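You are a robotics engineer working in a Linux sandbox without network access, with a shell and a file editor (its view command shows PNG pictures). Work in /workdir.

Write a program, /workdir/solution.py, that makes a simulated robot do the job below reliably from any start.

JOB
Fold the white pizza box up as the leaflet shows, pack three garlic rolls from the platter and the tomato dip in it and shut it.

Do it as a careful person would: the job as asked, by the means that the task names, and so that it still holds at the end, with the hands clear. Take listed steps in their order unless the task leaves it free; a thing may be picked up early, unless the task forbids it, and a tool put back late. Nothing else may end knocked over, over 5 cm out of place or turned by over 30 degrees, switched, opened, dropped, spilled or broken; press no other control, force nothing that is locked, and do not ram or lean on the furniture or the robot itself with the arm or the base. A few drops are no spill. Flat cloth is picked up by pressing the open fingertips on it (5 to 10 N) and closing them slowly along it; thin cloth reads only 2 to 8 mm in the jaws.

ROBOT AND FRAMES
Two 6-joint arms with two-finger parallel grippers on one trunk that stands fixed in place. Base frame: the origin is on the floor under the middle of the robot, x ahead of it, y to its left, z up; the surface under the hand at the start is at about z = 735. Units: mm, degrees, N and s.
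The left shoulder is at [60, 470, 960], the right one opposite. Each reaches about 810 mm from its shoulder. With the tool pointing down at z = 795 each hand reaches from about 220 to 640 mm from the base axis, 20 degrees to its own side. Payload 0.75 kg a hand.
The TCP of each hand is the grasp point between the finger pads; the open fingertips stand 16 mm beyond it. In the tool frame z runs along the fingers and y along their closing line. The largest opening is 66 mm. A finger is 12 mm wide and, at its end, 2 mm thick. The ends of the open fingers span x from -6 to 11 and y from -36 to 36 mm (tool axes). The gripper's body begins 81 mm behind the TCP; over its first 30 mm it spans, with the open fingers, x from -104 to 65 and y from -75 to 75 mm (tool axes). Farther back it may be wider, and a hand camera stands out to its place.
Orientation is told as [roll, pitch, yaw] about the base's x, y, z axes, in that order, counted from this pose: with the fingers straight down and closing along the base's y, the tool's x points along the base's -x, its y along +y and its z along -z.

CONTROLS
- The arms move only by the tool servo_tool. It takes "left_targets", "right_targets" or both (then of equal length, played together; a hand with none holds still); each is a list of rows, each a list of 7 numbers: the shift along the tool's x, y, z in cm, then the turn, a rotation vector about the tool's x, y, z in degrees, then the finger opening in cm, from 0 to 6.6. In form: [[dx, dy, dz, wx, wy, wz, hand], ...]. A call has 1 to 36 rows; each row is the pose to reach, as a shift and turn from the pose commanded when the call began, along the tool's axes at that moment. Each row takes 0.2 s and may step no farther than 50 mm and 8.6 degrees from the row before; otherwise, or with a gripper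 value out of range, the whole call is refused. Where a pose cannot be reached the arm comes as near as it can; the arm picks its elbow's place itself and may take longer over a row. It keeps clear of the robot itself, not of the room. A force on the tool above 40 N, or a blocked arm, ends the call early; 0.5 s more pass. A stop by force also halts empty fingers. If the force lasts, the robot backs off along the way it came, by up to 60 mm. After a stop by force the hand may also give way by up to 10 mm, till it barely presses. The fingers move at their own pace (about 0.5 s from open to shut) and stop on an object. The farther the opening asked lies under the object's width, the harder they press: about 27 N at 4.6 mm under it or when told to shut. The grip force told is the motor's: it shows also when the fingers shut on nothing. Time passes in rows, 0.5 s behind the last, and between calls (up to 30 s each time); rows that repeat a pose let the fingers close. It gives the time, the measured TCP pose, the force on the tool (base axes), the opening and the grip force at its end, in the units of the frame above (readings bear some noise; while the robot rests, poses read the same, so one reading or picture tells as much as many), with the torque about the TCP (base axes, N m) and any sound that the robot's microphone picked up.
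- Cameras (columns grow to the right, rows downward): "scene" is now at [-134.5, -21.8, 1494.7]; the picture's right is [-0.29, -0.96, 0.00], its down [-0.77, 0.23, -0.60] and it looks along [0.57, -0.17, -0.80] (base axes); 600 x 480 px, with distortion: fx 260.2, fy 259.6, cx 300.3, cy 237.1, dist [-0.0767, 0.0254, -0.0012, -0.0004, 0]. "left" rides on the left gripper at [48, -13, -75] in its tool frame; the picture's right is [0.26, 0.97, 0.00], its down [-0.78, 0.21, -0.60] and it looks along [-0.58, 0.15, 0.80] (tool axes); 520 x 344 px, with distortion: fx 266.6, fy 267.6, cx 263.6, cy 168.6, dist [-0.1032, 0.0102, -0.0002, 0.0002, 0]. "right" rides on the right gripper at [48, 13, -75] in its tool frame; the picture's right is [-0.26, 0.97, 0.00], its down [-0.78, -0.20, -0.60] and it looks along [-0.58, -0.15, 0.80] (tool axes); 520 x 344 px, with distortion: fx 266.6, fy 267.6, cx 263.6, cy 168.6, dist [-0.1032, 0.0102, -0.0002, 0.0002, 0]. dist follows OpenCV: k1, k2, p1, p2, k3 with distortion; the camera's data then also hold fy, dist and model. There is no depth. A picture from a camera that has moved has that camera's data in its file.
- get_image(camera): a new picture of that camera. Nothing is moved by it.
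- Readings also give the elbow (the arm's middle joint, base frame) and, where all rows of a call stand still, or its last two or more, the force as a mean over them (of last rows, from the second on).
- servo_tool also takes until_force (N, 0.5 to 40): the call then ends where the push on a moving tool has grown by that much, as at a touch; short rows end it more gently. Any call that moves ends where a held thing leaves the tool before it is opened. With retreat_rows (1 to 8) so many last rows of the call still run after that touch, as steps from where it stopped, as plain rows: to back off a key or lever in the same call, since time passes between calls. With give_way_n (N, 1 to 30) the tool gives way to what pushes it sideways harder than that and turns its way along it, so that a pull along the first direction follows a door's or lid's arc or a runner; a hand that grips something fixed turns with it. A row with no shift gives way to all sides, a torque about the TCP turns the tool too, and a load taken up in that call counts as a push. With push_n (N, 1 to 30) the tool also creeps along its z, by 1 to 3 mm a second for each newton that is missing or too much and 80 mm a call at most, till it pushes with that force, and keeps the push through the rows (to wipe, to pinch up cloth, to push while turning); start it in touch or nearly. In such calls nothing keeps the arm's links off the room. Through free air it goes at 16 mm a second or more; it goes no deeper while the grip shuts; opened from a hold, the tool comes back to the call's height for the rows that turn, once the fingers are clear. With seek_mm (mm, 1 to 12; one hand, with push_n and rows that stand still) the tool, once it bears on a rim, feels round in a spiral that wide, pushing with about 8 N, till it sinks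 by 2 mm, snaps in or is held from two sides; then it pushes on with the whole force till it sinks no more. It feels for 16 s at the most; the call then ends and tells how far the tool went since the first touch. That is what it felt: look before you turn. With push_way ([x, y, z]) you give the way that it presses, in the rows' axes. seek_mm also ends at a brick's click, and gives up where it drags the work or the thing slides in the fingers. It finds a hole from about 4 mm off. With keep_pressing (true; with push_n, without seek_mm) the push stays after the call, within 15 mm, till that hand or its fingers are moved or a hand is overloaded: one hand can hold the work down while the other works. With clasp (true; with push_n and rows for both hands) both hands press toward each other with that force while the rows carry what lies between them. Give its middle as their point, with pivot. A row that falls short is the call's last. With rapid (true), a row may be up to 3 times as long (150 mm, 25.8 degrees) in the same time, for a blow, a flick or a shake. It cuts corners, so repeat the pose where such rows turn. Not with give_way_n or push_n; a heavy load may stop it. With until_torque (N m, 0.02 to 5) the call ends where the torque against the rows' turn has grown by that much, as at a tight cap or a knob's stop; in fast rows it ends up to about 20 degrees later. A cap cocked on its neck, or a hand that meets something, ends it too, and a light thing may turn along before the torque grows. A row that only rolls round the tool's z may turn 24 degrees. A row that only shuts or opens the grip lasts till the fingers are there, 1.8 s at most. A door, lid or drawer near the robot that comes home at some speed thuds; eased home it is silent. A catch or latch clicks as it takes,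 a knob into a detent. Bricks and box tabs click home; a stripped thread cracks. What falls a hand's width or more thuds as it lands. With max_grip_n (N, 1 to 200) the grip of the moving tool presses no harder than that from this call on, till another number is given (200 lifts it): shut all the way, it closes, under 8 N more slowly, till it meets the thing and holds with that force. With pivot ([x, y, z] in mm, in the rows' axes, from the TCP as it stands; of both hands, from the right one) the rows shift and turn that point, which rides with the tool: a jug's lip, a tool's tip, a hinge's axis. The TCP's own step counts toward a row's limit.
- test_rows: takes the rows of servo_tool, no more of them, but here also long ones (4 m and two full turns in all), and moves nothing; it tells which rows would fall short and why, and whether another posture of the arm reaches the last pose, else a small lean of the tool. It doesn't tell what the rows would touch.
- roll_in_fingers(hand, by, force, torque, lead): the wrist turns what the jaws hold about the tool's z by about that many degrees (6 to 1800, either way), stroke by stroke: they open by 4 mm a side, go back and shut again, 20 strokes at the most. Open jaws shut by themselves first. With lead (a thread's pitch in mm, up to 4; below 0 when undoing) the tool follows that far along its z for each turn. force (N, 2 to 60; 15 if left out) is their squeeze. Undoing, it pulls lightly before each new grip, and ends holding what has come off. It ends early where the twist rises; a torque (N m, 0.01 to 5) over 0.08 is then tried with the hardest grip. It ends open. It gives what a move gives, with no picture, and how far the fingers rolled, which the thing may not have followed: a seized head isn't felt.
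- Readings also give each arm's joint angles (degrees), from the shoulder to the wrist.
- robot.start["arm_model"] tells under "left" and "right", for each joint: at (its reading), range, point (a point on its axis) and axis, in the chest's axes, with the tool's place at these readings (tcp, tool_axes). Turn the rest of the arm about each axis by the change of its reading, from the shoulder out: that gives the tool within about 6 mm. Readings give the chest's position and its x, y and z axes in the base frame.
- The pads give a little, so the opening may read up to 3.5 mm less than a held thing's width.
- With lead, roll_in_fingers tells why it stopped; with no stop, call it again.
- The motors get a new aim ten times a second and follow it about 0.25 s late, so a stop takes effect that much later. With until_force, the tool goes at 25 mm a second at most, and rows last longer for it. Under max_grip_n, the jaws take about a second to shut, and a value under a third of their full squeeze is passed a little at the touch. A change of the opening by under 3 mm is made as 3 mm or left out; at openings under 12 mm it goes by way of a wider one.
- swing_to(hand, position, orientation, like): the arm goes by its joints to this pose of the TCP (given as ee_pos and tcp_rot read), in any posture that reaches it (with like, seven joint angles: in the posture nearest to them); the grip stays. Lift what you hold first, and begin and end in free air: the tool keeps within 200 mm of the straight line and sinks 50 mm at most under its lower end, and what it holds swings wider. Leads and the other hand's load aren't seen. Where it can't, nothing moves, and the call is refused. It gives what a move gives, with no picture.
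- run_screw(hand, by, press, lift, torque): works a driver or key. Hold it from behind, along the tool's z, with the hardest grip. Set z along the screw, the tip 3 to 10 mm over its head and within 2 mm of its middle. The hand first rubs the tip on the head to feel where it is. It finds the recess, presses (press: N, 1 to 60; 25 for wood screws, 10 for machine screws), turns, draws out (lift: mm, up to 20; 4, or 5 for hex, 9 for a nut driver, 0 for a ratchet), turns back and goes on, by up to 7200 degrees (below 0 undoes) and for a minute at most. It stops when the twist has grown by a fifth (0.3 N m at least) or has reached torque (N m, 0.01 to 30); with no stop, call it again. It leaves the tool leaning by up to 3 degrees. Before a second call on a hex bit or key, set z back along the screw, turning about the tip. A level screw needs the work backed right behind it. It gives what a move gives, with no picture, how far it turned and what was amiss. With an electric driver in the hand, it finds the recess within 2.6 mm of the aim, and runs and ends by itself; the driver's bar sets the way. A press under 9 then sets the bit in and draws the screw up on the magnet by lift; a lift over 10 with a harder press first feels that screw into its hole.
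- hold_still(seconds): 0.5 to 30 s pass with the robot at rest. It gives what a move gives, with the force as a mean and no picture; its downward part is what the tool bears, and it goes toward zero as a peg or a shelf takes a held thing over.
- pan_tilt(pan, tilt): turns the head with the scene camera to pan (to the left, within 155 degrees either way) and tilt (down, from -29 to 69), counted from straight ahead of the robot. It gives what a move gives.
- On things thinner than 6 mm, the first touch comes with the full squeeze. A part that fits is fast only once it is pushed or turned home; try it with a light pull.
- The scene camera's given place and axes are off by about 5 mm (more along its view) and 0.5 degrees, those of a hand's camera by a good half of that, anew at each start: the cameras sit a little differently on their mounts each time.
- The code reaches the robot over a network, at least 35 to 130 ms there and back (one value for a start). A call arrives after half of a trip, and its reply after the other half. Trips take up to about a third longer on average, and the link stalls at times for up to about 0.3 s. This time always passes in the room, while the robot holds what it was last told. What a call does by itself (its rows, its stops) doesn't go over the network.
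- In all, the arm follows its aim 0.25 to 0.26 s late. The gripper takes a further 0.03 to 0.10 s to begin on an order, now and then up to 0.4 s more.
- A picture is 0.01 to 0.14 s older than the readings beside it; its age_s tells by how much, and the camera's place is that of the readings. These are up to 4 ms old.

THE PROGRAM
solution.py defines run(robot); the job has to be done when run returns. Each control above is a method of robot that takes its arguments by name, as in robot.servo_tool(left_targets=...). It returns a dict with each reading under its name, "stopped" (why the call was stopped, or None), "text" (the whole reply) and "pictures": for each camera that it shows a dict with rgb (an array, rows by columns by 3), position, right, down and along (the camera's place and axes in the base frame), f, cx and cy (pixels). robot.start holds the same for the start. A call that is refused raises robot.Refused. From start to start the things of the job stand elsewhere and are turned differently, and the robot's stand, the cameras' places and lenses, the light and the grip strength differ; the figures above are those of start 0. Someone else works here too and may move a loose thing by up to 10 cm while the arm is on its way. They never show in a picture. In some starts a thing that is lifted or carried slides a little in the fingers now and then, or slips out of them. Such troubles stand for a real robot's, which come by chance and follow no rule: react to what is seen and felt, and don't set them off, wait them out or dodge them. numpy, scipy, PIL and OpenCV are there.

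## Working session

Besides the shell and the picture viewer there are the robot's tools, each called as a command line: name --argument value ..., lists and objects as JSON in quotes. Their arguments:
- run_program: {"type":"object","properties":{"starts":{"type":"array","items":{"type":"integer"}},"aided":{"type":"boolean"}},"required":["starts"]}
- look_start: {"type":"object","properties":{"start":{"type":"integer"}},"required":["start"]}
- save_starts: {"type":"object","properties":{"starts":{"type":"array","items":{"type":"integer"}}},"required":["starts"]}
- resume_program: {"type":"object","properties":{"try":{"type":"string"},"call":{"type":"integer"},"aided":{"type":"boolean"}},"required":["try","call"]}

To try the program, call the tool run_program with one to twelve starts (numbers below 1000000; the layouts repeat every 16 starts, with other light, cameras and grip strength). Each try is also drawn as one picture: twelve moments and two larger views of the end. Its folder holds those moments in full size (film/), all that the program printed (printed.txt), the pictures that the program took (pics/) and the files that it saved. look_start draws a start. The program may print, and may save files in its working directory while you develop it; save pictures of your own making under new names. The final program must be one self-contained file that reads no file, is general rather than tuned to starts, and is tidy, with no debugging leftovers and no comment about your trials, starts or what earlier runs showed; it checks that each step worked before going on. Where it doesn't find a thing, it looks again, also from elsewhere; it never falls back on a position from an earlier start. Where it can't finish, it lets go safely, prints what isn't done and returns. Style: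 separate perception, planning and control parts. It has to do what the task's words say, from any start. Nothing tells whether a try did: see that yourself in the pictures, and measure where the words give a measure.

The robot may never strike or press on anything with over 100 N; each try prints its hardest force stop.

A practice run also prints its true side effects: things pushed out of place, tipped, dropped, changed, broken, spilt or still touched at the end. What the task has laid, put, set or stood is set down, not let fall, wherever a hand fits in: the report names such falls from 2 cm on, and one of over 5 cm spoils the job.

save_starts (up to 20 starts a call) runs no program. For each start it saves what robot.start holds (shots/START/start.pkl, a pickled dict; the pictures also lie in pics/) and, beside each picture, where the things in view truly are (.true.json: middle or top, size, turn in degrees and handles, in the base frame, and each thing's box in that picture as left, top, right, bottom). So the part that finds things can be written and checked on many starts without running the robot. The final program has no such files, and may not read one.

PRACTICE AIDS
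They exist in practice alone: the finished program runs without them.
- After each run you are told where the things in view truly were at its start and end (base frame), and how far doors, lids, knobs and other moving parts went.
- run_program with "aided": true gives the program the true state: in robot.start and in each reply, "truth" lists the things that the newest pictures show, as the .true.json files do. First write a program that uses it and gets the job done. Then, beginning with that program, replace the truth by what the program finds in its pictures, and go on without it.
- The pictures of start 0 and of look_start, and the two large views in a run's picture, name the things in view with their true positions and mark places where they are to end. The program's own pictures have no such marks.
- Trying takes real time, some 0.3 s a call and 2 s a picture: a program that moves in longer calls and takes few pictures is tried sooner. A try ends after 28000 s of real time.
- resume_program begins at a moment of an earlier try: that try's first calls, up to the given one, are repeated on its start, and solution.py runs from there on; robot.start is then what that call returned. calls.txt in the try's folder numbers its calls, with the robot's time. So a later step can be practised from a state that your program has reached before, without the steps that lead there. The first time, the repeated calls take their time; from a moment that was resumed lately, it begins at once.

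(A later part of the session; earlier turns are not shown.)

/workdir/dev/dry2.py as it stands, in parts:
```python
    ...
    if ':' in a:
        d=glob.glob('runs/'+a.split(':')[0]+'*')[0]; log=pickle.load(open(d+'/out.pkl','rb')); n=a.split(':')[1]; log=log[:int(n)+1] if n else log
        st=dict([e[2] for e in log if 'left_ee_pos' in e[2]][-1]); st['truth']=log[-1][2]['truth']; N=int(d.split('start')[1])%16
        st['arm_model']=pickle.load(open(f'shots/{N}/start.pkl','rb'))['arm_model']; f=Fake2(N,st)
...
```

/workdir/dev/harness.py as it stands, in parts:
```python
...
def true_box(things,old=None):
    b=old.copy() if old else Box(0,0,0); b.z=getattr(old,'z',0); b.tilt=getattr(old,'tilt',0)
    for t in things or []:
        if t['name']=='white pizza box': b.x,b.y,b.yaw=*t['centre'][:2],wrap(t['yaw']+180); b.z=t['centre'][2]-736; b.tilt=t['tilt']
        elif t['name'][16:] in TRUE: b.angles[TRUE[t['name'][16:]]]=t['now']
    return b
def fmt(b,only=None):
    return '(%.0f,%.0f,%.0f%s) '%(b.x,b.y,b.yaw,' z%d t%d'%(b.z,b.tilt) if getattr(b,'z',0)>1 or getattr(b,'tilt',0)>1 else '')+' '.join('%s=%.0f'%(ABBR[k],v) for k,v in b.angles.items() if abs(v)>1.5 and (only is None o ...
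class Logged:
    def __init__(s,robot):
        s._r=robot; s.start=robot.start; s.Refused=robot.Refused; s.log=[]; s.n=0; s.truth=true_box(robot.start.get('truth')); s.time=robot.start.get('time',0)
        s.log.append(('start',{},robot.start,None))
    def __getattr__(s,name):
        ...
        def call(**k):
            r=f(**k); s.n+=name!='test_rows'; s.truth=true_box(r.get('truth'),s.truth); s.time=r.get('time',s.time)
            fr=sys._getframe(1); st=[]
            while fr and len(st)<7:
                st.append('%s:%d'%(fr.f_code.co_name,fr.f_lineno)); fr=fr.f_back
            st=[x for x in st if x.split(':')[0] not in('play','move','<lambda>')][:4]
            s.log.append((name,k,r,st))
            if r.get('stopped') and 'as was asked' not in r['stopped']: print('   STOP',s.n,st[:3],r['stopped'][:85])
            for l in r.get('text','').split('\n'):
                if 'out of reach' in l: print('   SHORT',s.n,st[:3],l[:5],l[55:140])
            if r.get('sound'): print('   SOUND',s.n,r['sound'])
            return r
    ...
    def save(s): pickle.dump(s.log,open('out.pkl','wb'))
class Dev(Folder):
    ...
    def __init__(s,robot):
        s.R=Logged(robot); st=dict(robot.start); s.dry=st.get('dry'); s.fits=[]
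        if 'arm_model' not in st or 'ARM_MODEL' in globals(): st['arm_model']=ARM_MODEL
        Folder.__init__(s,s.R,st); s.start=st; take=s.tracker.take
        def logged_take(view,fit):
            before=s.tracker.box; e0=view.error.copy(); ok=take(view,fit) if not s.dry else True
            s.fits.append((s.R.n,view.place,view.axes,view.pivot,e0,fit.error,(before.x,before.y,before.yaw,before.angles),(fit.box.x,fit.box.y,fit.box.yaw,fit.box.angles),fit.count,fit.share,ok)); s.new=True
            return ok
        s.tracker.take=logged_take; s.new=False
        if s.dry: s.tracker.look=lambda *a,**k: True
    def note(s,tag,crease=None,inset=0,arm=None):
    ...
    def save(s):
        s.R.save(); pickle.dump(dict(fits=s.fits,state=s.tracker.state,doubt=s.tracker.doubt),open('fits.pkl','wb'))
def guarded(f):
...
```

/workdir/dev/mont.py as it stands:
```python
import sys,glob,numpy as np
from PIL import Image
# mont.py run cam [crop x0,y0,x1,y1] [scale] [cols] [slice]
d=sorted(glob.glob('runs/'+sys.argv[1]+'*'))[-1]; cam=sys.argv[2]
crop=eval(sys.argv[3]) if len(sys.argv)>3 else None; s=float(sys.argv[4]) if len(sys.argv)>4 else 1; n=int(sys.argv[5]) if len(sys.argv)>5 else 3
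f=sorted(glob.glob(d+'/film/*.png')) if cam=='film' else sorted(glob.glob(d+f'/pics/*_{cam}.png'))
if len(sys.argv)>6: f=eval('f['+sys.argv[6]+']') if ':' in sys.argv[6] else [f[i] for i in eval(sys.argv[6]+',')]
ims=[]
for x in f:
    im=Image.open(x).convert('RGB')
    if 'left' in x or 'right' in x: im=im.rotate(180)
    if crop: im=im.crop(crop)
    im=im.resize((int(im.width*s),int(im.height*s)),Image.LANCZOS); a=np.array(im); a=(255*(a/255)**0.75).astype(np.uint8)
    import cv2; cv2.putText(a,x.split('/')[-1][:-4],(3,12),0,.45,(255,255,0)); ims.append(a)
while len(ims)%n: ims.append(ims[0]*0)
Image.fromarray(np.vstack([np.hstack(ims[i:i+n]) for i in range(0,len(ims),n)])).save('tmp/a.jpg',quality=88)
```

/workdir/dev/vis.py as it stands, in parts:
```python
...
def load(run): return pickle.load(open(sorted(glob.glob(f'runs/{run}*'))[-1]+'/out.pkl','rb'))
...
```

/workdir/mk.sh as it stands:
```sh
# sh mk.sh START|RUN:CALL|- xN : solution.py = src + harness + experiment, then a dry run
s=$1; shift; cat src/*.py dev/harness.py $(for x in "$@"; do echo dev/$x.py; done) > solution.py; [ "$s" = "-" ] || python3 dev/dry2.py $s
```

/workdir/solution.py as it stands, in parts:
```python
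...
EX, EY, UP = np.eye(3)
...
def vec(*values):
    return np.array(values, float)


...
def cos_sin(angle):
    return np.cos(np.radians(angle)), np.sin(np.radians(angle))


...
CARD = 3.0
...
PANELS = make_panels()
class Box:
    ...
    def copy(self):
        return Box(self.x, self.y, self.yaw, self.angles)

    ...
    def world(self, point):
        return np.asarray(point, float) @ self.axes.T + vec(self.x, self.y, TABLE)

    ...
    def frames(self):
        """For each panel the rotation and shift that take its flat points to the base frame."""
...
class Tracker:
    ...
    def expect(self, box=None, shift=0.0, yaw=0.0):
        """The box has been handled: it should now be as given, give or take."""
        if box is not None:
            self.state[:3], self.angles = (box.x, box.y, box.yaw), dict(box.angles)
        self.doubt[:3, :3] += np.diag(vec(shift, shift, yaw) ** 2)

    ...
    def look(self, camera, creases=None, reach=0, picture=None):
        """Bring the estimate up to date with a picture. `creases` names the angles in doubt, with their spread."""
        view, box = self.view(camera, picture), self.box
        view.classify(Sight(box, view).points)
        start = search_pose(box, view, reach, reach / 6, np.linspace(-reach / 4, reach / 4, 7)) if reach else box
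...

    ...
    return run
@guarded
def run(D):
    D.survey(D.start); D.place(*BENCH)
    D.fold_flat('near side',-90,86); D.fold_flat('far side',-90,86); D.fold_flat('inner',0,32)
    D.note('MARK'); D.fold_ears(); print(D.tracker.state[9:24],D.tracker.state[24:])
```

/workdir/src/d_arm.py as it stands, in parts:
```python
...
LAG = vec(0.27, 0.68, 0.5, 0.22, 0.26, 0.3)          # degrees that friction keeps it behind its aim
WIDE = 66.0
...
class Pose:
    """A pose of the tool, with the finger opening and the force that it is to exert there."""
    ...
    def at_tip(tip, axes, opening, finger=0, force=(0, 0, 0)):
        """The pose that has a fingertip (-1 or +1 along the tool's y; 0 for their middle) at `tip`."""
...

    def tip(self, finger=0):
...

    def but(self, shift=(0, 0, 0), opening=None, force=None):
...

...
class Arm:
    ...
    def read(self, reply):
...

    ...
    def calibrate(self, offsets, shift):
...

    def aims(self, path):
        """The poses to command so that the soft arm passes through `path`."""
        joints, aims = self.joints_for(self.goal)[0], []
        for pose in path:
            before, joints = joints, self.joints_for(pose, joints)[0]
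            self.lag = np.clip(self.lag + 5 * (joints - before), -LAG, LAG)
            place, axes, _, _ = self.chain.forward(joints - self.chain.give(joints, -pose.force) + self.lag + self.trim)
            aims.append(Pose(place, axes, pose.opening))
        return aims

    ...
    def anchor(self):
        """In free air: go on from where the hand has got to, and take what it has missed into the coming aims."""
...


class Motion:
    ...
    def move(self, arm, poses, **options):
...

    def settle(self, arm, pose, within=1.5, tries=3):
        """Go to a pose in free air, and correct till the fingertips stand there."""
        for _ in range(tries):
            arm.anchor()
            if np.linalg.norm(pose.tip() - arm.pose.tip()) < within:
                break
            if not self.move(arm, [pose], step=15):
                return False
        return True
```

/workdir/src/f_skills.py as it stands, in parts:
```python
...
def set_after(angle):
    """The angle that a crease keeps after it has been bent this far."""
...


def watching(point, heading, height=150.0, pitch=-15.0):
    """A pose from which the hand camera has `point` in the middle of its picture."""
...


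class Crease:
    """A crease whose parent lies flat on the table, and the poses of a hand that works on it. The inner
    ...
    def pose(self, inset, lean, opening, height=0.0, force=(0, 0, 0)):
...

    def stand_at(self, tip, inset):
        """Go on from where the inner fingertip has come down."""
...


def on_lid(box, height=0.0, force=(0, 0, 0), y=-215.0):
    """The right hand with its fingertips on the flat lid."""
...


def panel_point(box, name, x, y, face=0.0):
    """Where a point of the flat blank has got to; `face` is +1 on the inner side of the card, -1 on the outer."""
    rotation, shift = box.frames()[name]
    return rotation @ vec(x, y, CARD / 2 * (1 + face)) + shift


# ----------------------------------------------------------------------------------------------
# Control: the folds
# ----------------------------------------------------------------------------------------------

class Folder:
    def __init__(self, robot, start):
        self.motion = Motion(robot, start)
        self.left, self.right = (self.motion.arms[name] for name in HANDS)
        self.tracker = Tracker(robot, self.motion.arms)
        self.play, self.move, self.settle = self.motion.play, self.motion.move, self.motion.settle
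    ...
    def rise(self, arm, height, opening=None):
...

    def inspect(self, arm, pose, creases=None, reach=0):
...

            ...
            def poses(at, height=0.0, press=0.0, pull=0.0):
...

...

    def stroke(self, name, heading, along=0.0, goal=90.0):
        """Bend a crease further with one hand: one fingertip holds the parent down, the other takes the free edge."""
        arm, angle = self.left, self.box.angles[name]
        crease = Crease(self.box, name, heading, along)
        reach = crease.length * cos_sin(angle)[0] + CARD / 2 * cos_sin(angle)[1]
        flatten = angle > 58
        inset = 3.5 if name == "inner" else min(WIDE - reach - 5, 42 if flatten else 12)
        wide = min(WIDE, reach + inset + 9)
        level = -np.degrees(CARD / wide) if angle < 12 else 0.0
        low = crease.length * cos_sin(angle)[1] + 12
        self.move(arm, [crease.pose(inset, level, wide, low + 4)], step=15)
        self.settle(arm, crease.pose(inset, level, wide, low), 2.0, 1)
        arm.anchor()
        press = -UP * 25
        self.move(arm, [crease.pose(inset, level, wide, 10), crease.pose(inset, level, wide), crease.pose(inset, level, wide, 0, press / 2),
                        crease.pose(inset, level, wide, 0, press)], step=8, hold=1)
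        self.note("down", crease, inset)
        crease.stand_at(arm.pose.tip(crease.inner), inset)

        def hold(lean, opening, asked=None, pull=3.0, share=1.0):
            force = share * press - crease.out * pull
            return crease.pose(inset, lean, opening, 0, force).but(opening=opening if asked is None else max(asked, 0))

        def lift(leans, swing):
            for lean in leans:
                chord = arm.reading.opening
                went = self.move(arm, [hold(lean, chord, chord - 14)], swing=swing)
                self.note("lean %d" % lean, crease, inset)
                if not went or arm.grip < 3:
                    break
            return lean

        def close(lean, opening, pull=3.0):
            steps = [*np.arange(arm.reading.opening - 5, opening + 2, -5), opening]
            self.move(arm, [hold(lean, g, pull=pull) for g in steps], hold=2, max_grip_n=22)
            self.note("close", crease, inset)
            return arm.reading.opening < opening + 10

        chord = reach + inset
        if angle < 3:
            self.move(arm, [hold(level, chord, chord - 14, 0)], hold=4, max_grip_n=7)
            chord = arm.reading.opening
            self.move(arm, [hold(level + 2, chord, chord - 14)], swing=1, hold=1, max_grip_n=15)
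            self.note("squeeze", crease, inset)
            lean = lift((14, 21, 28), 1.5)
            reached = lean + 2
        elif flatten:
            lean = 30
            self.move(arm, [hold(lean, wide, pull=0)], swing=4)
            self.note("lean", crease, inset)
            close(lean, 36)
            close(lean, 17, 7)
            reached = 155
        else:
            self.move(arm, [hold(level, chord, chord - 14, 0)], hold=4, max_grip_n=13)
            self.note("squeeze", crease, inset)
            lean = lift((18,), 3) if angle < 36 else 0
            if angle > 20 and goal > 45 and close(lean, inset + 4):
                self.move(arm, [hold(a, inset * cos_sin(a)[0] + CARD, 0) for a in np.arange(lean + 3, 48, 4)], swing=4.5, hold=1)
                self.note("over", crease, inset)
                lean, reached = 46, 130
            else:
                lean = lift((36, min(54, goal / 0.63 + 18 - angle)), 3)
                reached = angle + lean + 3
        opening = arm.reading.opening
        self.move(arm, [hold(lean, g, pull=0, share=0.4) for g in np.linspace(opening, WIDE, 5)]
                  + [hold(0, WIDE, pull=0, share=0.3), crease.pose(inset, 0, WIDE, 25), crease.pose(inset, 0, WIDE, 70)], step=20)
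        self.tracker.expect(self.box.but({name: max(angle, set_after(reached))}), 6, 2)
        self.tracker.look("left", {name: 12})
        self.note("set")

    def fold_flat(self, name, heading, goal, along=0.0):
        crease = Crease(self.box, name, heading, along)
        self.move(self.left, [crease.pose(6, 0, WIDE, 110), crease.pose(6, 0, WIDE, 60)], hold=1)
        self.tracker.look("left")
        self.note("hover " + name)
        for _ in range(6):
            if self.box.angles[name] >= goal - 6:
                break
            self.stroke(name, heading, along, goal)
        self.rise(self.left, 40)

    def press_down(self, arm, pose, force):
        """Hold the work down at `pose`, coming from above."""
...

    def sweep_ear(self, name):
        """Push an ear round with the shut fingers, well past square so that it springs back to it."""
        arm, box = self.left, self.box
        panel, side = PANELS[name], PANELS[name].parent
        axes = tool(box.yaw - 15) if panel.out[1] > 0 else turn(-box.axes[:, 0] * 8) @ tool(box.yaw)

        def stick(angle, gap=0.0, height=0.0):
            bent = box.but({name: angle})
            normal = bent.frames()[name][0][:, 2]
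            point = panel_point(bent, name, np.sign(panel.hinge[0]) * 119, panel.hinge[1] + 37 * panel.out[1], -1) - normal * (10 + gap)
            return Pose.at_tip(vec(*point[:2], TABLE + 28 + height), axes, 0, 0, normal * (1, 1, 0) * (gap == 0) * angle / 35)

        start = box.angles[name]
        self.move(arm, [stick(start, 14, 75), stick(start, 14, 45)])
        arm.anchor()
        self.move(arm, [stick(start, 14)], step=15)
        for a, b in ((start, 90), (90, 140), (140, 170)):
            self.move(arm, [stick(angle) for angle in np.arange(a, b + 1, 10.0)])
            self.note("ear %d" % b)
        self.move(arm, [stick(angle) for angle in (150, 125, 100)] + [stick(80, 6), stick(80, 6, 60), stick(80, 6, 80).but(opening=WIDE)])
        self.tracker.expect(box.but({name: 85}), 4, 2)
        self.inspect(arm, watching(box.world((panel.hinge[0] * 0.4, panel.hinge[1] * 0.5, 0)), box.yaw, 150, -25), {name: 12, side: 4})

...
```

View /workdir/runs/024_start2/film.png

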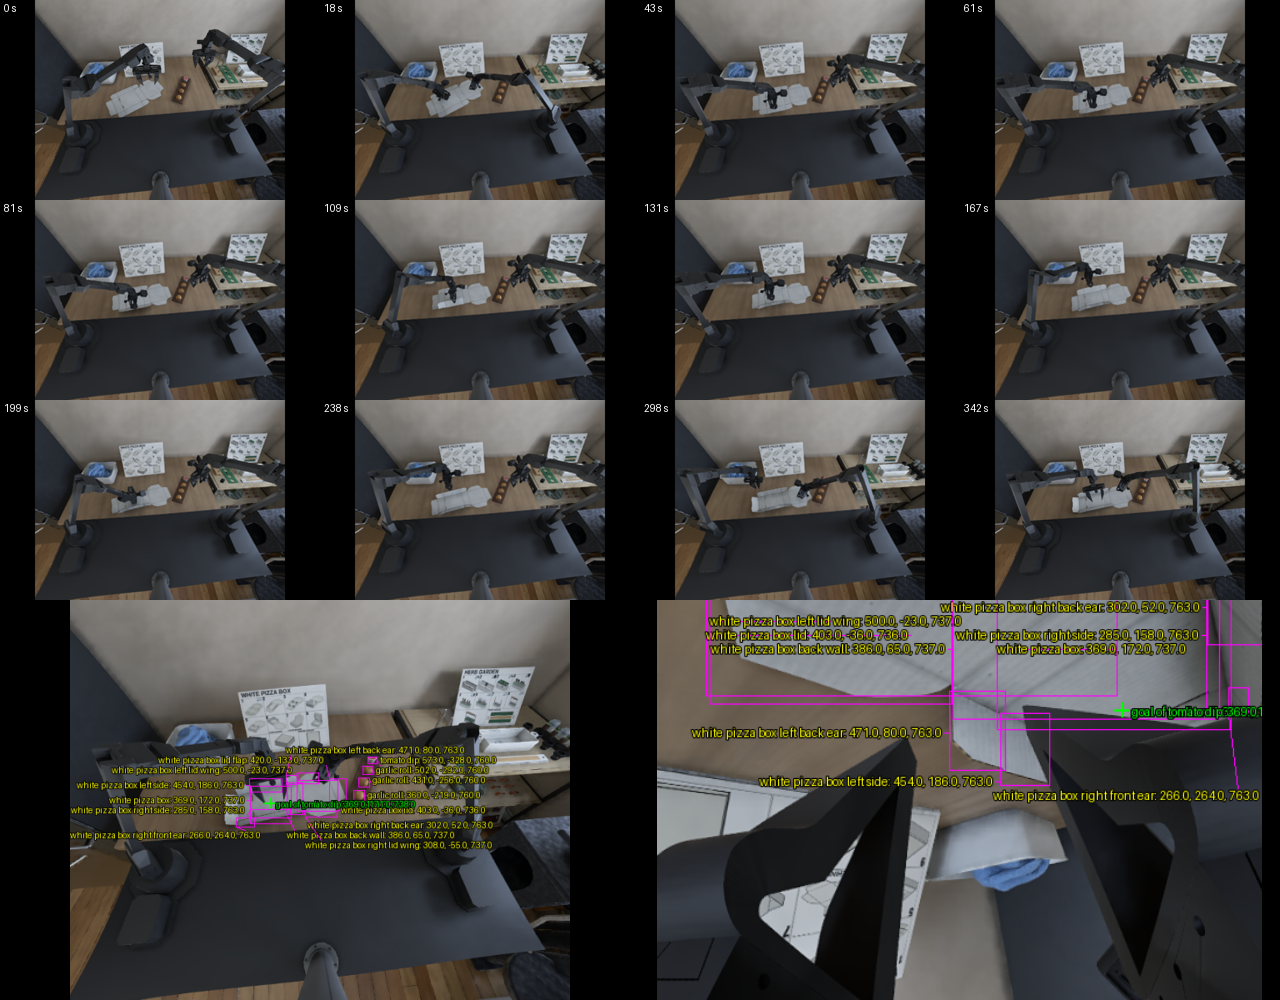

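```bash
cd /workdir
python3 - <<'E'
import re
p='src/d_arm.py'; s=open(p).read()
s=s.replace("""            self.lag = np.clip(self.lag + 5 * (joints - before), -LAG, LAG)
""","""            if pose.force[2] > -8:
                self.lag = np.clip(self.lag + 5 * (joints - before), -LAG, LAG)
""")
open(p,'w').write(s)
p='src/f_skills.py'; s=open(p).read()
a=s.index("    def stroke("); b=s.index("    def fold_flat(")
s=s[:a]+'''    def stroke(self, name, heading, along=0.0, goal=90.0):
        """Bend a crease further with one hand: one fingertip holds the parent down, the other takes the free edge."""
        arm, angle = self.left, self.box.angles[name]
        crease = Crease(self.box, name, heading, along)
        reach = crease.length * cos_sin(angle)[0] + CARD / 2 * cos_sin(angle)[1]
        inset = 3.5 if name == "inner" else min(WIDE - reach - 5, 12)
        wide = min(WIDE, reach + inset + 9)
        level = -np.degrees(CARD / wide) if angle < 12 else 0.0
        low = crease.length * cos_sin(angle)[1] + 12
        self.move(arm, [crease.pose(inset, level, wide, low + 4)], step=15)
        self.settle(arm, crease.pose(inset, level, wide, low), 2.0, 1)
        arm.anchor()
        press = 23.0
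        self.move(arm, [crease.pose(inset, level, wide, 10), crease.pose(inset, level, wide), crease.pose(inset, level, wide, 0, -UP * 7),
                        crease.pose(inset, level, wide, 0, -UP * press)], step=8, hold=1)
        self.note("down", crease, inset)
        crease.stand_at(arm.pose.tip(crease.inner), inset)

        def hold(lean, opening, asked=None, pull=2.0, share=1.0):
            force = -UP * press * share - crease.out * pull
            return crease.pose(inset, lean, opening, 0, force).but(opening=opening if asked is None else max(asked, 0))

        def pressing(poses, **options):
            nonlocal press
            went = self.move(arm, poses, **options)
            press = float(np.clip(press + 0.7 * (28 - np.linalg.norm(arm.force)), 14, 32)) if went else 20.0
            return went

        def lift(leans, swing):
            for lean in leans:
                chord = arm.reading.opening
                went = pressing([hold(lean, chord, chord - 14)], swing=swing)
                self.note("lean %d p%d" % (lean, press), crease, inset)
                if not went or arm.grip < 3:
                    break
            return lean

        chord = reach + inset
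        pressing([hold(level, chord, chord - 14, 0)], hold=4, max_grip_n=7 if angle < 3 else 13)
        self.note("squeeze", crease, inset)
        if angle < 3:
            chord = arm.reading.opening
            pressing([hold(level + 2, chord, chord - 14)], swing=1, hold=1, max_grip_n=15)
            lean = lift((12, 20, 28), 1.5)
            reached = lean + 2
        else:
            if angle > 38:
                pressing([hold(0, g) for g in [*np.arange(arm.reading.opening - 5, inset + 6, -5), inset + 4]], hold=2, max_grip_n=22)
                self.note("close", crease, inset)
            if arm.reading.opening < inset + 14:
                for leans in ((5, 10, 15, 20, 25), (30, 34, 38, 42, 46)):
                    pressing([hold(a, inset * cos_sin(a)[0] + CARD, 0) for a in leans], hold=1, max_grip_n=22)
                    self.note("over", crease, inset)
                lean, reached = 46, 130
            else:
                lean = lift((18, 36, min(54, goal / 0.63 + 18 - angle)), 3)
                reached = angle + lean + 3
        opening = arm.reading.opening
        self.move(arm, [hold(lean, opening, arm.goal.opening, 0, 0.4)])
        self.motion.insist(arm, [hold(lean, g, pull=0, share=0.4) for g in np.linspace(opening, WIDE, 5)], step=20)
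        self.motion.insist(arm, [hold(0, WIDE, pull=0, share=0.3), crease.pose(inset, 0, WIDE, 25), crease.pose(inset, 0, WIDE, 70)], step=20)
        self.tracker.expect(self.box.but({name: max(angle, set_after(reached))}), 6, 2)
        self.tracker.look("left", {name: 12})
        self.note("set")

'''+s[b:]
a=s.index("    def sweep_ear(")
s=s[:a]+'''    def turn_ear(self, name):
        """Take an ear between the fingers and turn it well past square, so that it springs back to square."""
        arm, box = self.left, self.box
        side, start = PANELS[name].parent, box.angles[name]
        stand = box.angles[side]
        raised = max(stand, min(stand + 8, 78))
        self.move(arm, [at_ear(box, name, start, stand, 40, 90), at_ear(box, name, start, stand, 40, 45)], swing=8)
        self.settle(arm, at_ear(box, name, start, stand, 40, 38), 2.0, 1)
        self.move(arm, [at_ear(box, name, start, stand, 40), at_ear(box, name, start, stand, 3.5)], step=12, hold=2, max_grip_n=200)
        self.note("fork")
        for a, b in ((start, 45), (45, 100), (100, 156)):
            self.move(arm, [at_ear(box, name, angle, raised, 3.5) for angle in np.linspace(a, b, 9)[1:]], swing=8)
            self.note("ear %d" % b)
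        self.move(arm, [at_ear(box, name, angle, raised, 3.5) for angle in np.linspace(148, 86, 9)] + [at_ear(box, name, 86, stand, 3.5)], swing=8)
        self.note("back")
        self.move(arm, [at_ear(box, name, 86, stand, 24)] * 2 + [at_ear(box, name, 86, stand, 24, 50), at_ear(box, name, 86, stand, WIDE, 70)])
        self.tracker.expect(box.but({name: 85}), 4, 2)
        self.inspect(arm, watching(box.world(PANELS[name].hinge * (0.4, 0.5, 0)), box.yaw, 150, -25), {name: 12, side: 4})

    def fold_ears(self):
        self.press_down(self.right, on_lid(self.box, y=-270), 24)
        for name in ("near front ear", "far front ear", "far back ear", "near back ear"):
            self.turn_ear(name)
        self.rise(self.right, 90)
'''
s=s.replace('''    return rotation @ vec(x, y, CARD / 2 * (1 + face)) + shift
''','''    return rotation @ vec(x, y, CARD / 2 * (1 + face)) + shift


def at_ear(box, name, angle, stand, opening, height=0.0):
    """The hand with an ear between its fingers, which run along the ear's crease; the side stands at `stand`."""
    panel = PANELS[name]
    box = box.but({name: angle, panel.parent: stand})
    side, end = np.sign(panel.hinge[:2])
    rotation = box.frames()[name][0]
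    x, z = side * end * rotation[:, 1], -side * rotation[:, 0]
    return Pose.at_tip(panel_point(box, name, side * (110 + height), end * 117), np.c_[x, np.cross(z, x), z], opening)
''')
open(p,'w').write(s)
p='src/d_arm.py'; s=open(p).read()
s=s.replace('''    def settle(self''','''    def insist(self, arm, poses, **options):
        """As `move`, for a way out of touch: after a stop, go on to the last pose."""
        return any(self.move(arm, part, **options) for part in (poses, poses[-1:], poses[-1:]))

    def settle(self''')
open(p,'w').write(s)
p='dev/harness.py'; s=open(p).read()
s=s.replace("""            r=f(**k); s.n+=""","""            if s.snap: s.snaps[s.n]=s.snap()
            r=f(**k); s.n+=""")
s=s.replace("s.log=[]; s.n=0;","s.log=[]; s.snap=None; s.snaps={}; s.n=RESUME['n'] if 'RESUME' in globals() else 0;")
s=s.replace("""        if 'arm_model' not in st or 'ARM_MODEL' in globals(): st['arm_model']=ARM_MODEL
        Folder.__init__(s,s.R,st); s.start=st; take=s.tracker.take
""","""        if 'RESUME' in globals(): st['arm_model']=RESUME['model']
        Folder.__init__(s,s.R,st); s.start=st; take=s.tracker.take; T=s.tracker
        s.R.snap=lambda: dict(state=T.state.tolist(),doubt=T.doubt.tolist(),angles={k:float(v) for k,v in T.angles.items()},
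            arms={h:[[x.tolist() for x in (q.place,q.axes,np.array(q.opening),q.force)] for q in (a.aim,a.goal)]+[a.lag.tolist(),a.trim.tolist()] for h,a in s.motion.arms.items()})
        if 'RESUME' in globals():
            T.state,T.doubt,T.angles=np.array(RESUME['state']),np.array(RESUME['doubt']),dict(RESUME['angles'])
            for h,a in s.motion.arms.items():
                q=T.state[T.PART[h]]; a.calibrate(q[:6],q[6:9])
                if 'arms' in RESUME: q=RESUME['arms'][h]; a.aim,a.goal,a.lag,a.trim=Pose(*q[0]),Pose(*q[1]),np.array(q[2]),np.array(q[3])
""")
s=s.replace("s.R.save(); pickle.dump(dict(fits=s.fits,","s.R.snaps[s.R.n]=s.R.snap(); s.R.save(); pickle.dump(dict(snaps=s.R.snaps,first=RESUME['n'] if 'RESUME' in globals() else 0,fits=s.fits,")
open(p,'w').write(s)
open('dev/resume.py','w').write('''import sys,glob,pickle,json,numpy as np
run,n=sys.argv[1].split(':'); n=int(n); d=glob.glob('runs/'+run+'*')[0]; N=int(d.split('start')[1].split('_')[0])
F=pickle.load(open(d+'/fits.pkl','rb'))
if 'snaps' in F: R=F['snaps'][n]
else:
    f=[f for f in F['fits'] if f[0]<=n and f[10]][-1]; st=F['state'].copy(); st[:3]=f[7][:3]
    R=dict(state=st.tolist(),doubt=F['doubt'].tolist(),angles={k:float(v) for k,v in f[7][3].items()})
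R['n']=n; R['model']=json.loads(json.dumps(pickle.load(open(f'shots/{N%16}/start.pkl','rb'))['arm_model'],default=lambda a:a.tolist()))
print('RESUME=',repr(R))
''')
open('mk.sh','w').write('''# sh mk.sh START|RUN:CALL|- xN : solution.py = src + harness + experiment, then a dry run
s=$1; shift; cat src/*.py dev/harness.py $(for x in "$@"; do echo dev/$x.py; done) > solution.py
case $s in *:*) python3 dev/resume.py $s >> solution.py;; esac
[ "$s" = "-" ] || python3 dev/dry2.py $s
''')
p='dev/dry2.py'; s=open(p).read()
s=s.replace("log=log[:int(n)+1] if n else log","first=pickle.load(open(d+'/fits.pkl','rb')).get('first',0); log=log[:int(n)-first+1]").replace("int(d.split('start')[1])%16","int(d.split('start')[1].split('_')[0])%16")
open(p,'w').write(s)
open('dev/x3.py','w').write('''@guarded
def run(D):
    D.fold_ears()
''')
E
sed -n 150,156p runs/024_start5/calls.txt; python3 -c "
import pickle; m=pickle.load(open('shots/5/start.pkl','rb'))['arm_model']; print(m['left']['range']); m2=pickle.load(open('shots/2/start.pkl','rb'))['arm_model']; print(m['left']['point'],m2['left']['point'])"; sh mk.sh 024_start5:153 x3
```

```text
150 265.6 s servo_tool
151 269.9 s servo_tool
152 270.0 s get_image
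153 271.8 s servo_tool
154 274.9 s servo_tool
155 276.3 s servo_tool
156 277.1 s servo_tool
[[-175.0, 175.0], [-104.0, 70.0], [0.0, 0.0], [2.0, 178.0], [-175.0, 175.0], [-105.0, 126.0], [-175.0, 175.0]]
[[60.0, 470.0, -48.1], [60.0, 470.0, 0.0], [60.0, 470.0, 0.0], [152.9, 292.6, 231.2], [243.4, 119.7, 274.9], [288.6, 33.2, 296.8], [287.3, 35.4, 192.1]] [[60.0, 470.0, -48.1], [60.0, 470.0, 0.0], [60.0, 470.0, 0.0], [157.4, 279.4, 218.5], [245.8, 106.3, 265.5], [290.0, 19.7, 288.9], [288.8, 21.9, 184.2]]
dry ok 40 calls  !! 3 [('fold_ears', 1054), ('press_down', 1031)] {'right table': 8}
  !! 4 [('fold_ears', 1056), ('turn_ear', 1040)] {'left ik': -10}
  !! 5 [('fold_ears', 1056), ('turn_ear', 1041)] {'left ik': -1}
  !! 6 [('fold_ears', 1056), ('turn_ear', 1042)] {'left ik': 0, 'left platform': 7}
  !! 7 [('fold_ears', 1056), ('turn_ear', 1045)] {'left ik': -1, 'left platform': 15}
  !! 22 [('fold_ears', 1056), ('turn_ear', 1040)] {'left elbow': 15}
  !! 25 [('fold_ears', 1056), ('turn_ear', 1045)] {'left elbow': 15}
  !! 29 [('fold_ears', 1056), ('turn_ear', 1049)] {'left elbow': 15}
```

resume_program --try "024_start5" --call 153 --aided true

```text
start 5: the program ran to its end; ended at 365 s after 44 calls; force stops 2, the hardest at 43 N; side effects: none; picture: runs/025_start5/film.png
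truly, at the start (base frame, mm): white pizza box middle [343.0, 92.0, 736.0], turned -132.0 degrees; garlic roll middle [454.0, -260.0, 760.0], turned 86.0 degrees; white pizza box inside top [344.0, 91.0, 738.0], turned -132.0 degrees; garlic roll middle [534.0, -252.0, 760.0], turned 46.0 degrees; garlic roll middle [614.0, -244.0, 760.0], turned 6.0 degrees; tomato dip middle [375.0, -268.0, 760.0], turned 96.0 degrees; platter middle [494.0, -256.0, 741.0], turned 96.0 degrees; white pizza box right lid wing middle [438.0, -124.0, 736.0], turned to 0.0 degrees (shut 90.0, open 0.0); white pizza box right side middle [271.0, 11.0, 736.0], turned to -0.0 degrees (shut 90.0, open 0.0); white pizza box right back ear middle [351.0, -60.0, 736.0], turned to 0.0 degrees (shut 90.0, open 0.0); white pizza box front wall middle [263.0, 164.0, 736.0], turned to -0.0 degrees (shut 90.0, open 0.0); white pizza box back wall middle [424.0, 19.0, 736.0], turned to -0.0 degrees (shut 90.0, open 0.0); white pizza box wall top middle [240.0, 184.0, 736.0], turned to -0.0 degrees (shut 90.0, open 0.0); white pizza box inner wall middle [219.0, 204.0, 736.0], turned to -0.0 degrees (shut 90.0, open 0.0); white pizza box lid middle [500.0, -49.0, 736.0], turned to 0.0 degrees (shut 90.0, open 0.0); white pizza box left side middle [416.0, 172.0, 736.0], turned to -0.0 degrees (shut 90.0, open 0.0)
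truly, at the end (base frame, mm): white pizza box middle [350.0, 152.0, 737.0], turned -156.0 degrees; garlic roll middle [454.0, -260.0, 760.0], turned 86.0 degrees; white pizza box inside top [351.0, 151.0, 738.0], turned -156.0 degrees; garlic roll middle [534.0, -252.0, 760.0], turned 46.0 degrees; garlic roll middle [614.0, -244.0, 760.0], turned 6.0 degrees; tomato dip middle [375.0, -268.0, 760.0], turned 96.0 degrees; white pizza box right back ear middle [329.0, 47.0, 769.0], turned to 71.4 degrees (shut 90.0, open 0.0); white pizza box right side middle [269.0, 116.0, 762.0], turned to 74.5 degrees (shut 90.0, open 0.0); white pizza box lid flap middle [475.0, -131.0, 737.0], turned to 0.4 degrees (shut 90.0, open 0.0); white pizza box lid middle [436.0, -41.0, 736.0], turned to 0.0 degrees (shut 90.0, open 0.0); white pizza box right front ear middle [260.0, 205.0, 770.0], turned to 78.0 degrees (shut 90.0, open 0.0); white pizza box right lid wing middle [348.0, -83.0, 737.0], turned to 0.3 degrees (shut 90.0, open 0.0); white pizza box back wall middle [394.0, 53.0, 737.0], turned to -0.0 degrees (shut 90.0, open 0.0); white pizza box left lid wing middle [526.0, -4.0, 737.0], turned to 0.1 degrees (shut 90.0, open 0.0); platter middle [494.0, -256.0, 741.0], turned 96.0 degrees; white pizza box left side middle [435.0, 190.0, 761.0], turned to 64.3 degrees (shut 90.0, open 0.0)
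truly, parts that move: white pizza box right lid wing turns from 90 (shut) to 0 (open) degrees: 0 at the start, 0 to 0.3 on the way, 0.3 at the end; white pizza box right side turns from 90 (shut) to 0 (open) degrees: -0 at the start, -0 to 143.1 on the way, 74.5 at the end; white pizza box right back ear turns from 90 (shut) to 0 (open) degrees: 0 at the start, -12.2 to 141.4 on the way, 71.4 at the end; white pizza box front wall turns from 90 (shut) to 0 (open) degrees: -0 at the start, -0.1 to 0.3 on the way, 0.1 at the end; white pizza box back wall turns from 90 (shut) to 0 (open) degrees: -0 at the start, -0.1 to 0.1 on the way, -0 at the end; white pizza box wall top turns from 90 (shut) to 0 (open) degrees: -0 at the start, -0.1 to 12.8 on the way, 0.5 at the end; white pizza box inner wall turns from 90 (shut) to 0 (open) degrees: -0 at the start, -0.1 to 68.7 on the way, 31 at the end; white pizza box lid turns from 90 (shut) to 0 (open) degrees: 0 at the start, 0 to 0.6 on the way, 0 at the end
n=78
169 304s fork tip [ 95 113  24] F [1 0 0] T [0. 0. 0.] g 3/0 | (371,151,15) I=31 Sf=66 Eff=2 Sn=77 Efn=78
170 306s ear 45 tip [ 70 103  34] F [ 3 -1 -2] T [ 0.   0.  -0.1] g 4/1 | (370,150,16 z2 t1) I=31 Sf=68 Eff=42 Sn=77 Efn=78
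171 308s ear 100 tip [60 69 38] F [-3  3  0] T [-0.1 -0.  -0. ] g 4/1 | (370,150,16 z2 t1) I=31 Sf=67 Eff=97 Sn=77 Efn=78
172 311s ear 156 tip [78 39 31] F [-3  3  1] T [ 0.   0.1 -0.3] g 5/6 | (370,150,16 z2 t0) I=31 Sf=65 Eff=151 Sn=77 Efn=78
   STOP 173 ['turn_ear:1047', 'fold_ears:1056', 'run:1136'] stopped in row 9 (left hand): the held thing left the tool; the commanded pose is now
173 313s back tip [60 67 38] F [-1  0  0] T [ 0.  -0.1 -0.1] g 3/0 | (370,149,16) I=31 Sf=66 Eff=99 Sn=77 Efn=78
176 317s inspect fit 89 0.76 est (376,145,16) I=28 Sf=65 Eff=77 Sn=76 Efn=81 | (370,149,16) I=31 Sf=64 Eff=78 Sn=76 Efn=78
179 327s fork tip [  90 -102  118] F [-1  1  0] T [ 0.1 -0.   0. ] g 3/0 | (370,149,16) I=31 Sf=64 Eff=78 Sn=76 Efn=78
180 330s ear 45 tip [  69 -104  164] F [-1  1  0] T [-0. -0.  0.] g 3/0 | (370,149,16) I=31 Sf=64 Eff=78 Sn=76 Efn=78
181 332s ear 100 tip [ 63 -75  48] F [ 4 -6 -2] T [0. 0. 0.] g 3/0 | (370,149,16) I=31 Sf=64 Eff=78 Sn=76 Efn=78
182 334s ear 156 tip [ 83 -45  45] F [-4  5  1] T [-0.  -0.   0.1] g 3/0 | (370,149,16) I=31 Sf=64 Eff=78 Sn=76 Efn=78
183 337s back tip [ 75 -90  85] F [-3  6  1] T [-0.  -0.  -0.1] g 3/0 | (370,149,16) I=31 Sf=64 Eff=78 Sn=76 Efn=78
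186 341s inspect fit 108 0.79 est (374,145,16) I=28 Sf=65 Eff=77 Ebf=85 Sn=76 Efn=81 FIX Ebf | (370,149,16) I=31 Sf=64 Eff=78 Sn=76 Efn=78
189 349s fork tip [ -85 -121   28] F [1 0 1] T [ 0.  0. -0.] g 3/0 | (370,149,16) I=31 Sf=64 Eff=78 Sn=76 Efn=78
190 351s ear 45 tip [ -61 -116   35] F [ 2 -6 -1] T [ 0.1  0.  -0.1] g 4/3 | (364,157,19) I=31 Sf=64 Eff=78 Sn=77 Efn=78 Ebn=32
191 353s ear 100 tip [-43 -85  39] F [ 1 -4 -1] T [-0.   0.  -0.1] g 5/4 | (356,157,22) I=31 Sf=64 Eff=78 Sn=78 Efn=78 Ebn=85
192 355s ear 156 tip [-57 -49  35] F [ 2 -3  0] T [ 0.1 -0.  -0. ] g 4/2 | (350,152,24) I=31 Sf=64 Eff=78 Sn=79 Efn=78 Ebn=141
   STOP 193 ['turn_ear:1047', 'fold_ears:1056', 'run:1136'] stopped in row 5 (left hand): the held thing left the tool; the commanded pose is now
193 357s back tip [-44 -66  37] F [ 0  1 -1] T [-0.  0. -0.] g 4/0 | (350,152,24) I=31 Sf=64 Eff=78 Sn=78 Efn=78 Ebn=111
196 362s inspect fit 6 0.06 REJECTED est (374,145,16) I=28 Sf=65 Eff=77 Sn=76 Efn=81 Ebn=85 FIX Ebn | (350,152,24) I=31 Sf=64 Eff=78 Sn=74 Efn=78 Ebn=71
```

```bash
cd /workdir && head -14 runs/025_start5/printed.txt | cut -c1-170; python3 - <<'E'
exec(open('dev/vis.py').read())
L=load('025')
for i,(n,k,r,st) in enumerate(L):
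    if 23<=i<=31 and n=='servo_tool': print(i+153,np.round(r['left_joint angles']).astype(int),len(k['left_targets']),[l[:260] for l in r['text'].split('\n') if not l.startswith(('left_','right_','time','chest','head'))][:2])
E
```

```text
156 277s hold tip [  14 -275    7] F [ 0  2 25] T [ 0.1 -0.   0. ] g 40/0 | (368,155,15) I=31 Sf=66 Sn=75
   SHORT 159 ['turn_ear:1042', 'fold_ears:1056', 'run:1136'] left  n: row 4 (row 4: the arm would meet the robot's body; short by 3.0 mm and 0.0 degrees
159 283s fork tip [-85 111  32] F [ 0 -1  2] T [ 0.  -0.   0.1] g 40/0 | (368,155,15) I=31 Sf=66 Sn=75
   STOP 160 ['turn_ear:1045', 'fold_ears:1056', 'run:1136'] stopped in row 4 (left hand): the held thing left the tool; the commanded pose is now
160 284s ear 45 tip [-75 109  31] F [ 0 -1  2] T [ 0.1  0.1 -0. ] g 3/2 | (368,155,15) I=31 Sf=66 Sn=81
161 287s ear 100 tip [-48  68  39] F [-2  4  0] T [-0. -0. -0.] g 3/2 | (372,155,15 z2 t1) I=31 Sf=66 Sn=78
162 289s ear 156 tip [-66  44  34] F [-2  6  1] T [-0.   0.   0.1] g 4/3 | (371,152,15) I=31 Sf=66 Sn=77
163 292s back tip [-47  77  42] F [ 2 -3 -1] T [0.1 0.  0. ] g 3/2 | (372,151,15 z3 t1) I=31 Sf=66 Sn=77
166 296s inspect fit 83 0.84 est (377,147,16) I=28 Sf=66 Sn=76 Efn=81 | (372,151,15) I=31 Sf=66 Sn=77 Efn=78
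169 304s fork tip [ 95 113  24] F [1 0 0] T [0. 0. 0.] g 3/0 | (371,151,15) I=31 Sf=66 Eff=2 Sn=77 Efn=78
170 306s ear 45 tip [ 70 103  34] F [ 3 -1 -2] T [ 0.   0.  -0.1] g 4/1 | (370,150,16 z2 t1) I=31 Sf=68 Eff=42 Sn=77 Efn=78
171 308s ear 100 tip [60 69 38] F [-3  3  0] T [-0.1 -0.  -0. ] g 4/1 | (370,150,16 z2 t1) I=31 Sf=67 Eff=97 Sn=77 Efn=78
172 311s ear 156 tip [78 39 31] F [-3  3  1] T [ 0.   0.1 -0.3] g 5/6 | (370,150,16 z2 t0) I=31 Sf=65 Eff=151 Sn=77 Efn=78
   STOP 173 ['turn_ear:1047', 'fold_ears:1056', 'run:1136'] stopped in row 9 (left hand): the held thing left the tool; the commanded pose is now
177 [ 34  62   0  18  20 106 144] 14 ["left joints allow a turn about the tool's z of: [320.0, -30.0]", 'stops so far: 2, the hardest at 43 N']
178 [ 34  60   0  27  20 101 142] 7 ["left joints allow a turn about the tool's z of: [310.0, -30.0]", 'stops so far: 2, the hardest at 43 N']
179 [ 35  62   0  28  21  98 143] 7 ["left joints allow a turn about the tool's z of: [310.0, -30.0]", 'stops so far: 2, the hardest at 43 N']
180 [ 38  63   0  15  17 108 104] 11 ["left joints allow a turn about the tool's z of: [0.0, 0.0]", 'stops so far: 2, the hardest at 43 N']
181 [37 58  0 48 16 85 43] 9 ["left joints allow a turn about the tool's z of: [210.0, -130.0]", 'stops so far: 2, the hardest at 43 N']
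182 [ 34  55   0  54  15  83 -17] 8 ["left joints allow a turn about the tool's z of: [150.0, -190.0]", 'stops so far: 2, the hardest at 43 N']
183 [ 35  66   0  25  22 101  58] 10 ["left joints allow a turn about the tool's z of: [230.0, -110.0]", 'stops so far: 2, the hardest at 43 N']
184 [ 33  65   0  16  22 111  59] 6 ["left joints allow a turn about the tool's z of: [0.0, -20.0]", 'stops so far: 2, the hardest at 43 N']
```

```bash
cd /workdir && python3 - <<'E'
exec(open('dev/vis.py').read())
L=load('025')
for i,(n,k,r,st) in enumerate(L):
    if n=='servo_tool' and (i in(3,4,10,19) or i>=24): print(i+153,np.round(r['right_ee_pos']).astype(int),np.round(r['right_force']).astype(int),np.round(r['left_ee_pos']).astype(int),np.round(r['left_force']).astype(int),fmt(true_box(r['truth']),[]))
print(L[20][2]['stopped'])
E
python3 dev/mont.py 025_start5 film "(150,100,450,300)" 1.3 3 6:12
```

```text
156 [ 451 -115  759] [-1  2 25] [324 324 865] [ 0  0 -2] (368,155,15) 
157 [ 451 -115  759] [-1  0 23] [246 250 824] [0 0 2] (368,155,15) 
163 [ 453 -116  760] [-1 -1  1] [302 225 792] [ 2 -2 -1] (372,151,15 z3 t1) 
172 [ 453 -116  760] [ 1 -1  2] [435 218 782] [-4  2  1] (370,150,16 z2 t0) 
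177 [ 453 -116  760] [0 0 1] [493  98 911] [ 3 -1  0] (370,149,16) 
178 [ 453 -116  760] [ 0  0 -1] [489 102 889] [ 0 -1  1] (370,149,16) 
179 [ 453 -116  760] [-1  0  0] [486  87 870] [-1  1  0] (370,149,16) 
180 [ 453 -116  760] [-1  0  1] [470  79 915] [-2  1  0] (370,149,16) 
181 [ 453 -116  760] [-1  0 -1] [456 101 798] [ 6 -4 -2] (370,149,16) 
182 [ 453 -115  760] [-1  0  0] [466 132 796] [-6  4  1] (370,149,16) 
183 [ 453 -115  760] [0 0 0] [474  92 835] [-5  4  1] (370,149,16) 
184 [ 453 -115  760] [ 0 -1  0] [482 113 893] [-1  1 -2] (370,149,16) 
185 [ 453 -115  760] [ 0  0 -1] [380 115 896] [ 5 -3  1] (370,149,16) 
187 [ 453 -115  760] [-1  0  0] [311  17 829] [ 0 -1  1] (370,149,16) 
188 [ 453 -115  760] [-1  0  0] [307  12 813] [-2  4  0] (370,149,16) 
189 [ 453 -115  760] [0 0 1] [318  15 776] [1 0 1] (370,149,16) 
190 [ 453 -115  760] [0 0 0] [342  35 783] [ 4 -5 -1] (364,157,19) 
191 [ 453 -115  760] [0 0 0] [346  73 788] [ 2 -3 -1] (356,157,22) 
192 [ 453 -115  760] [-1  0 -1] [313  98 783] [ 3 -2  0] (350,152,24) 
193 [ 453 -115  760] [-1  0  0] [334  86 786] [ 0  0 -1] (350,152,24) 
194 [ 453 -115  760] [1 0 0] [329  56 861] [ 0  0 -3] (350,152,24) 
195 [ 453 -115  760] [0 0 1] [302  85 899] [-1  0  1] (350,152,24) 
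197 [ 463 -105  888] [ 1  1 -1] [301  85 899] [-1  0  0] (350,152,24) 
stopped in row 9 (left hand): the held thing left the tool; the commanded pose is now the measured one
```

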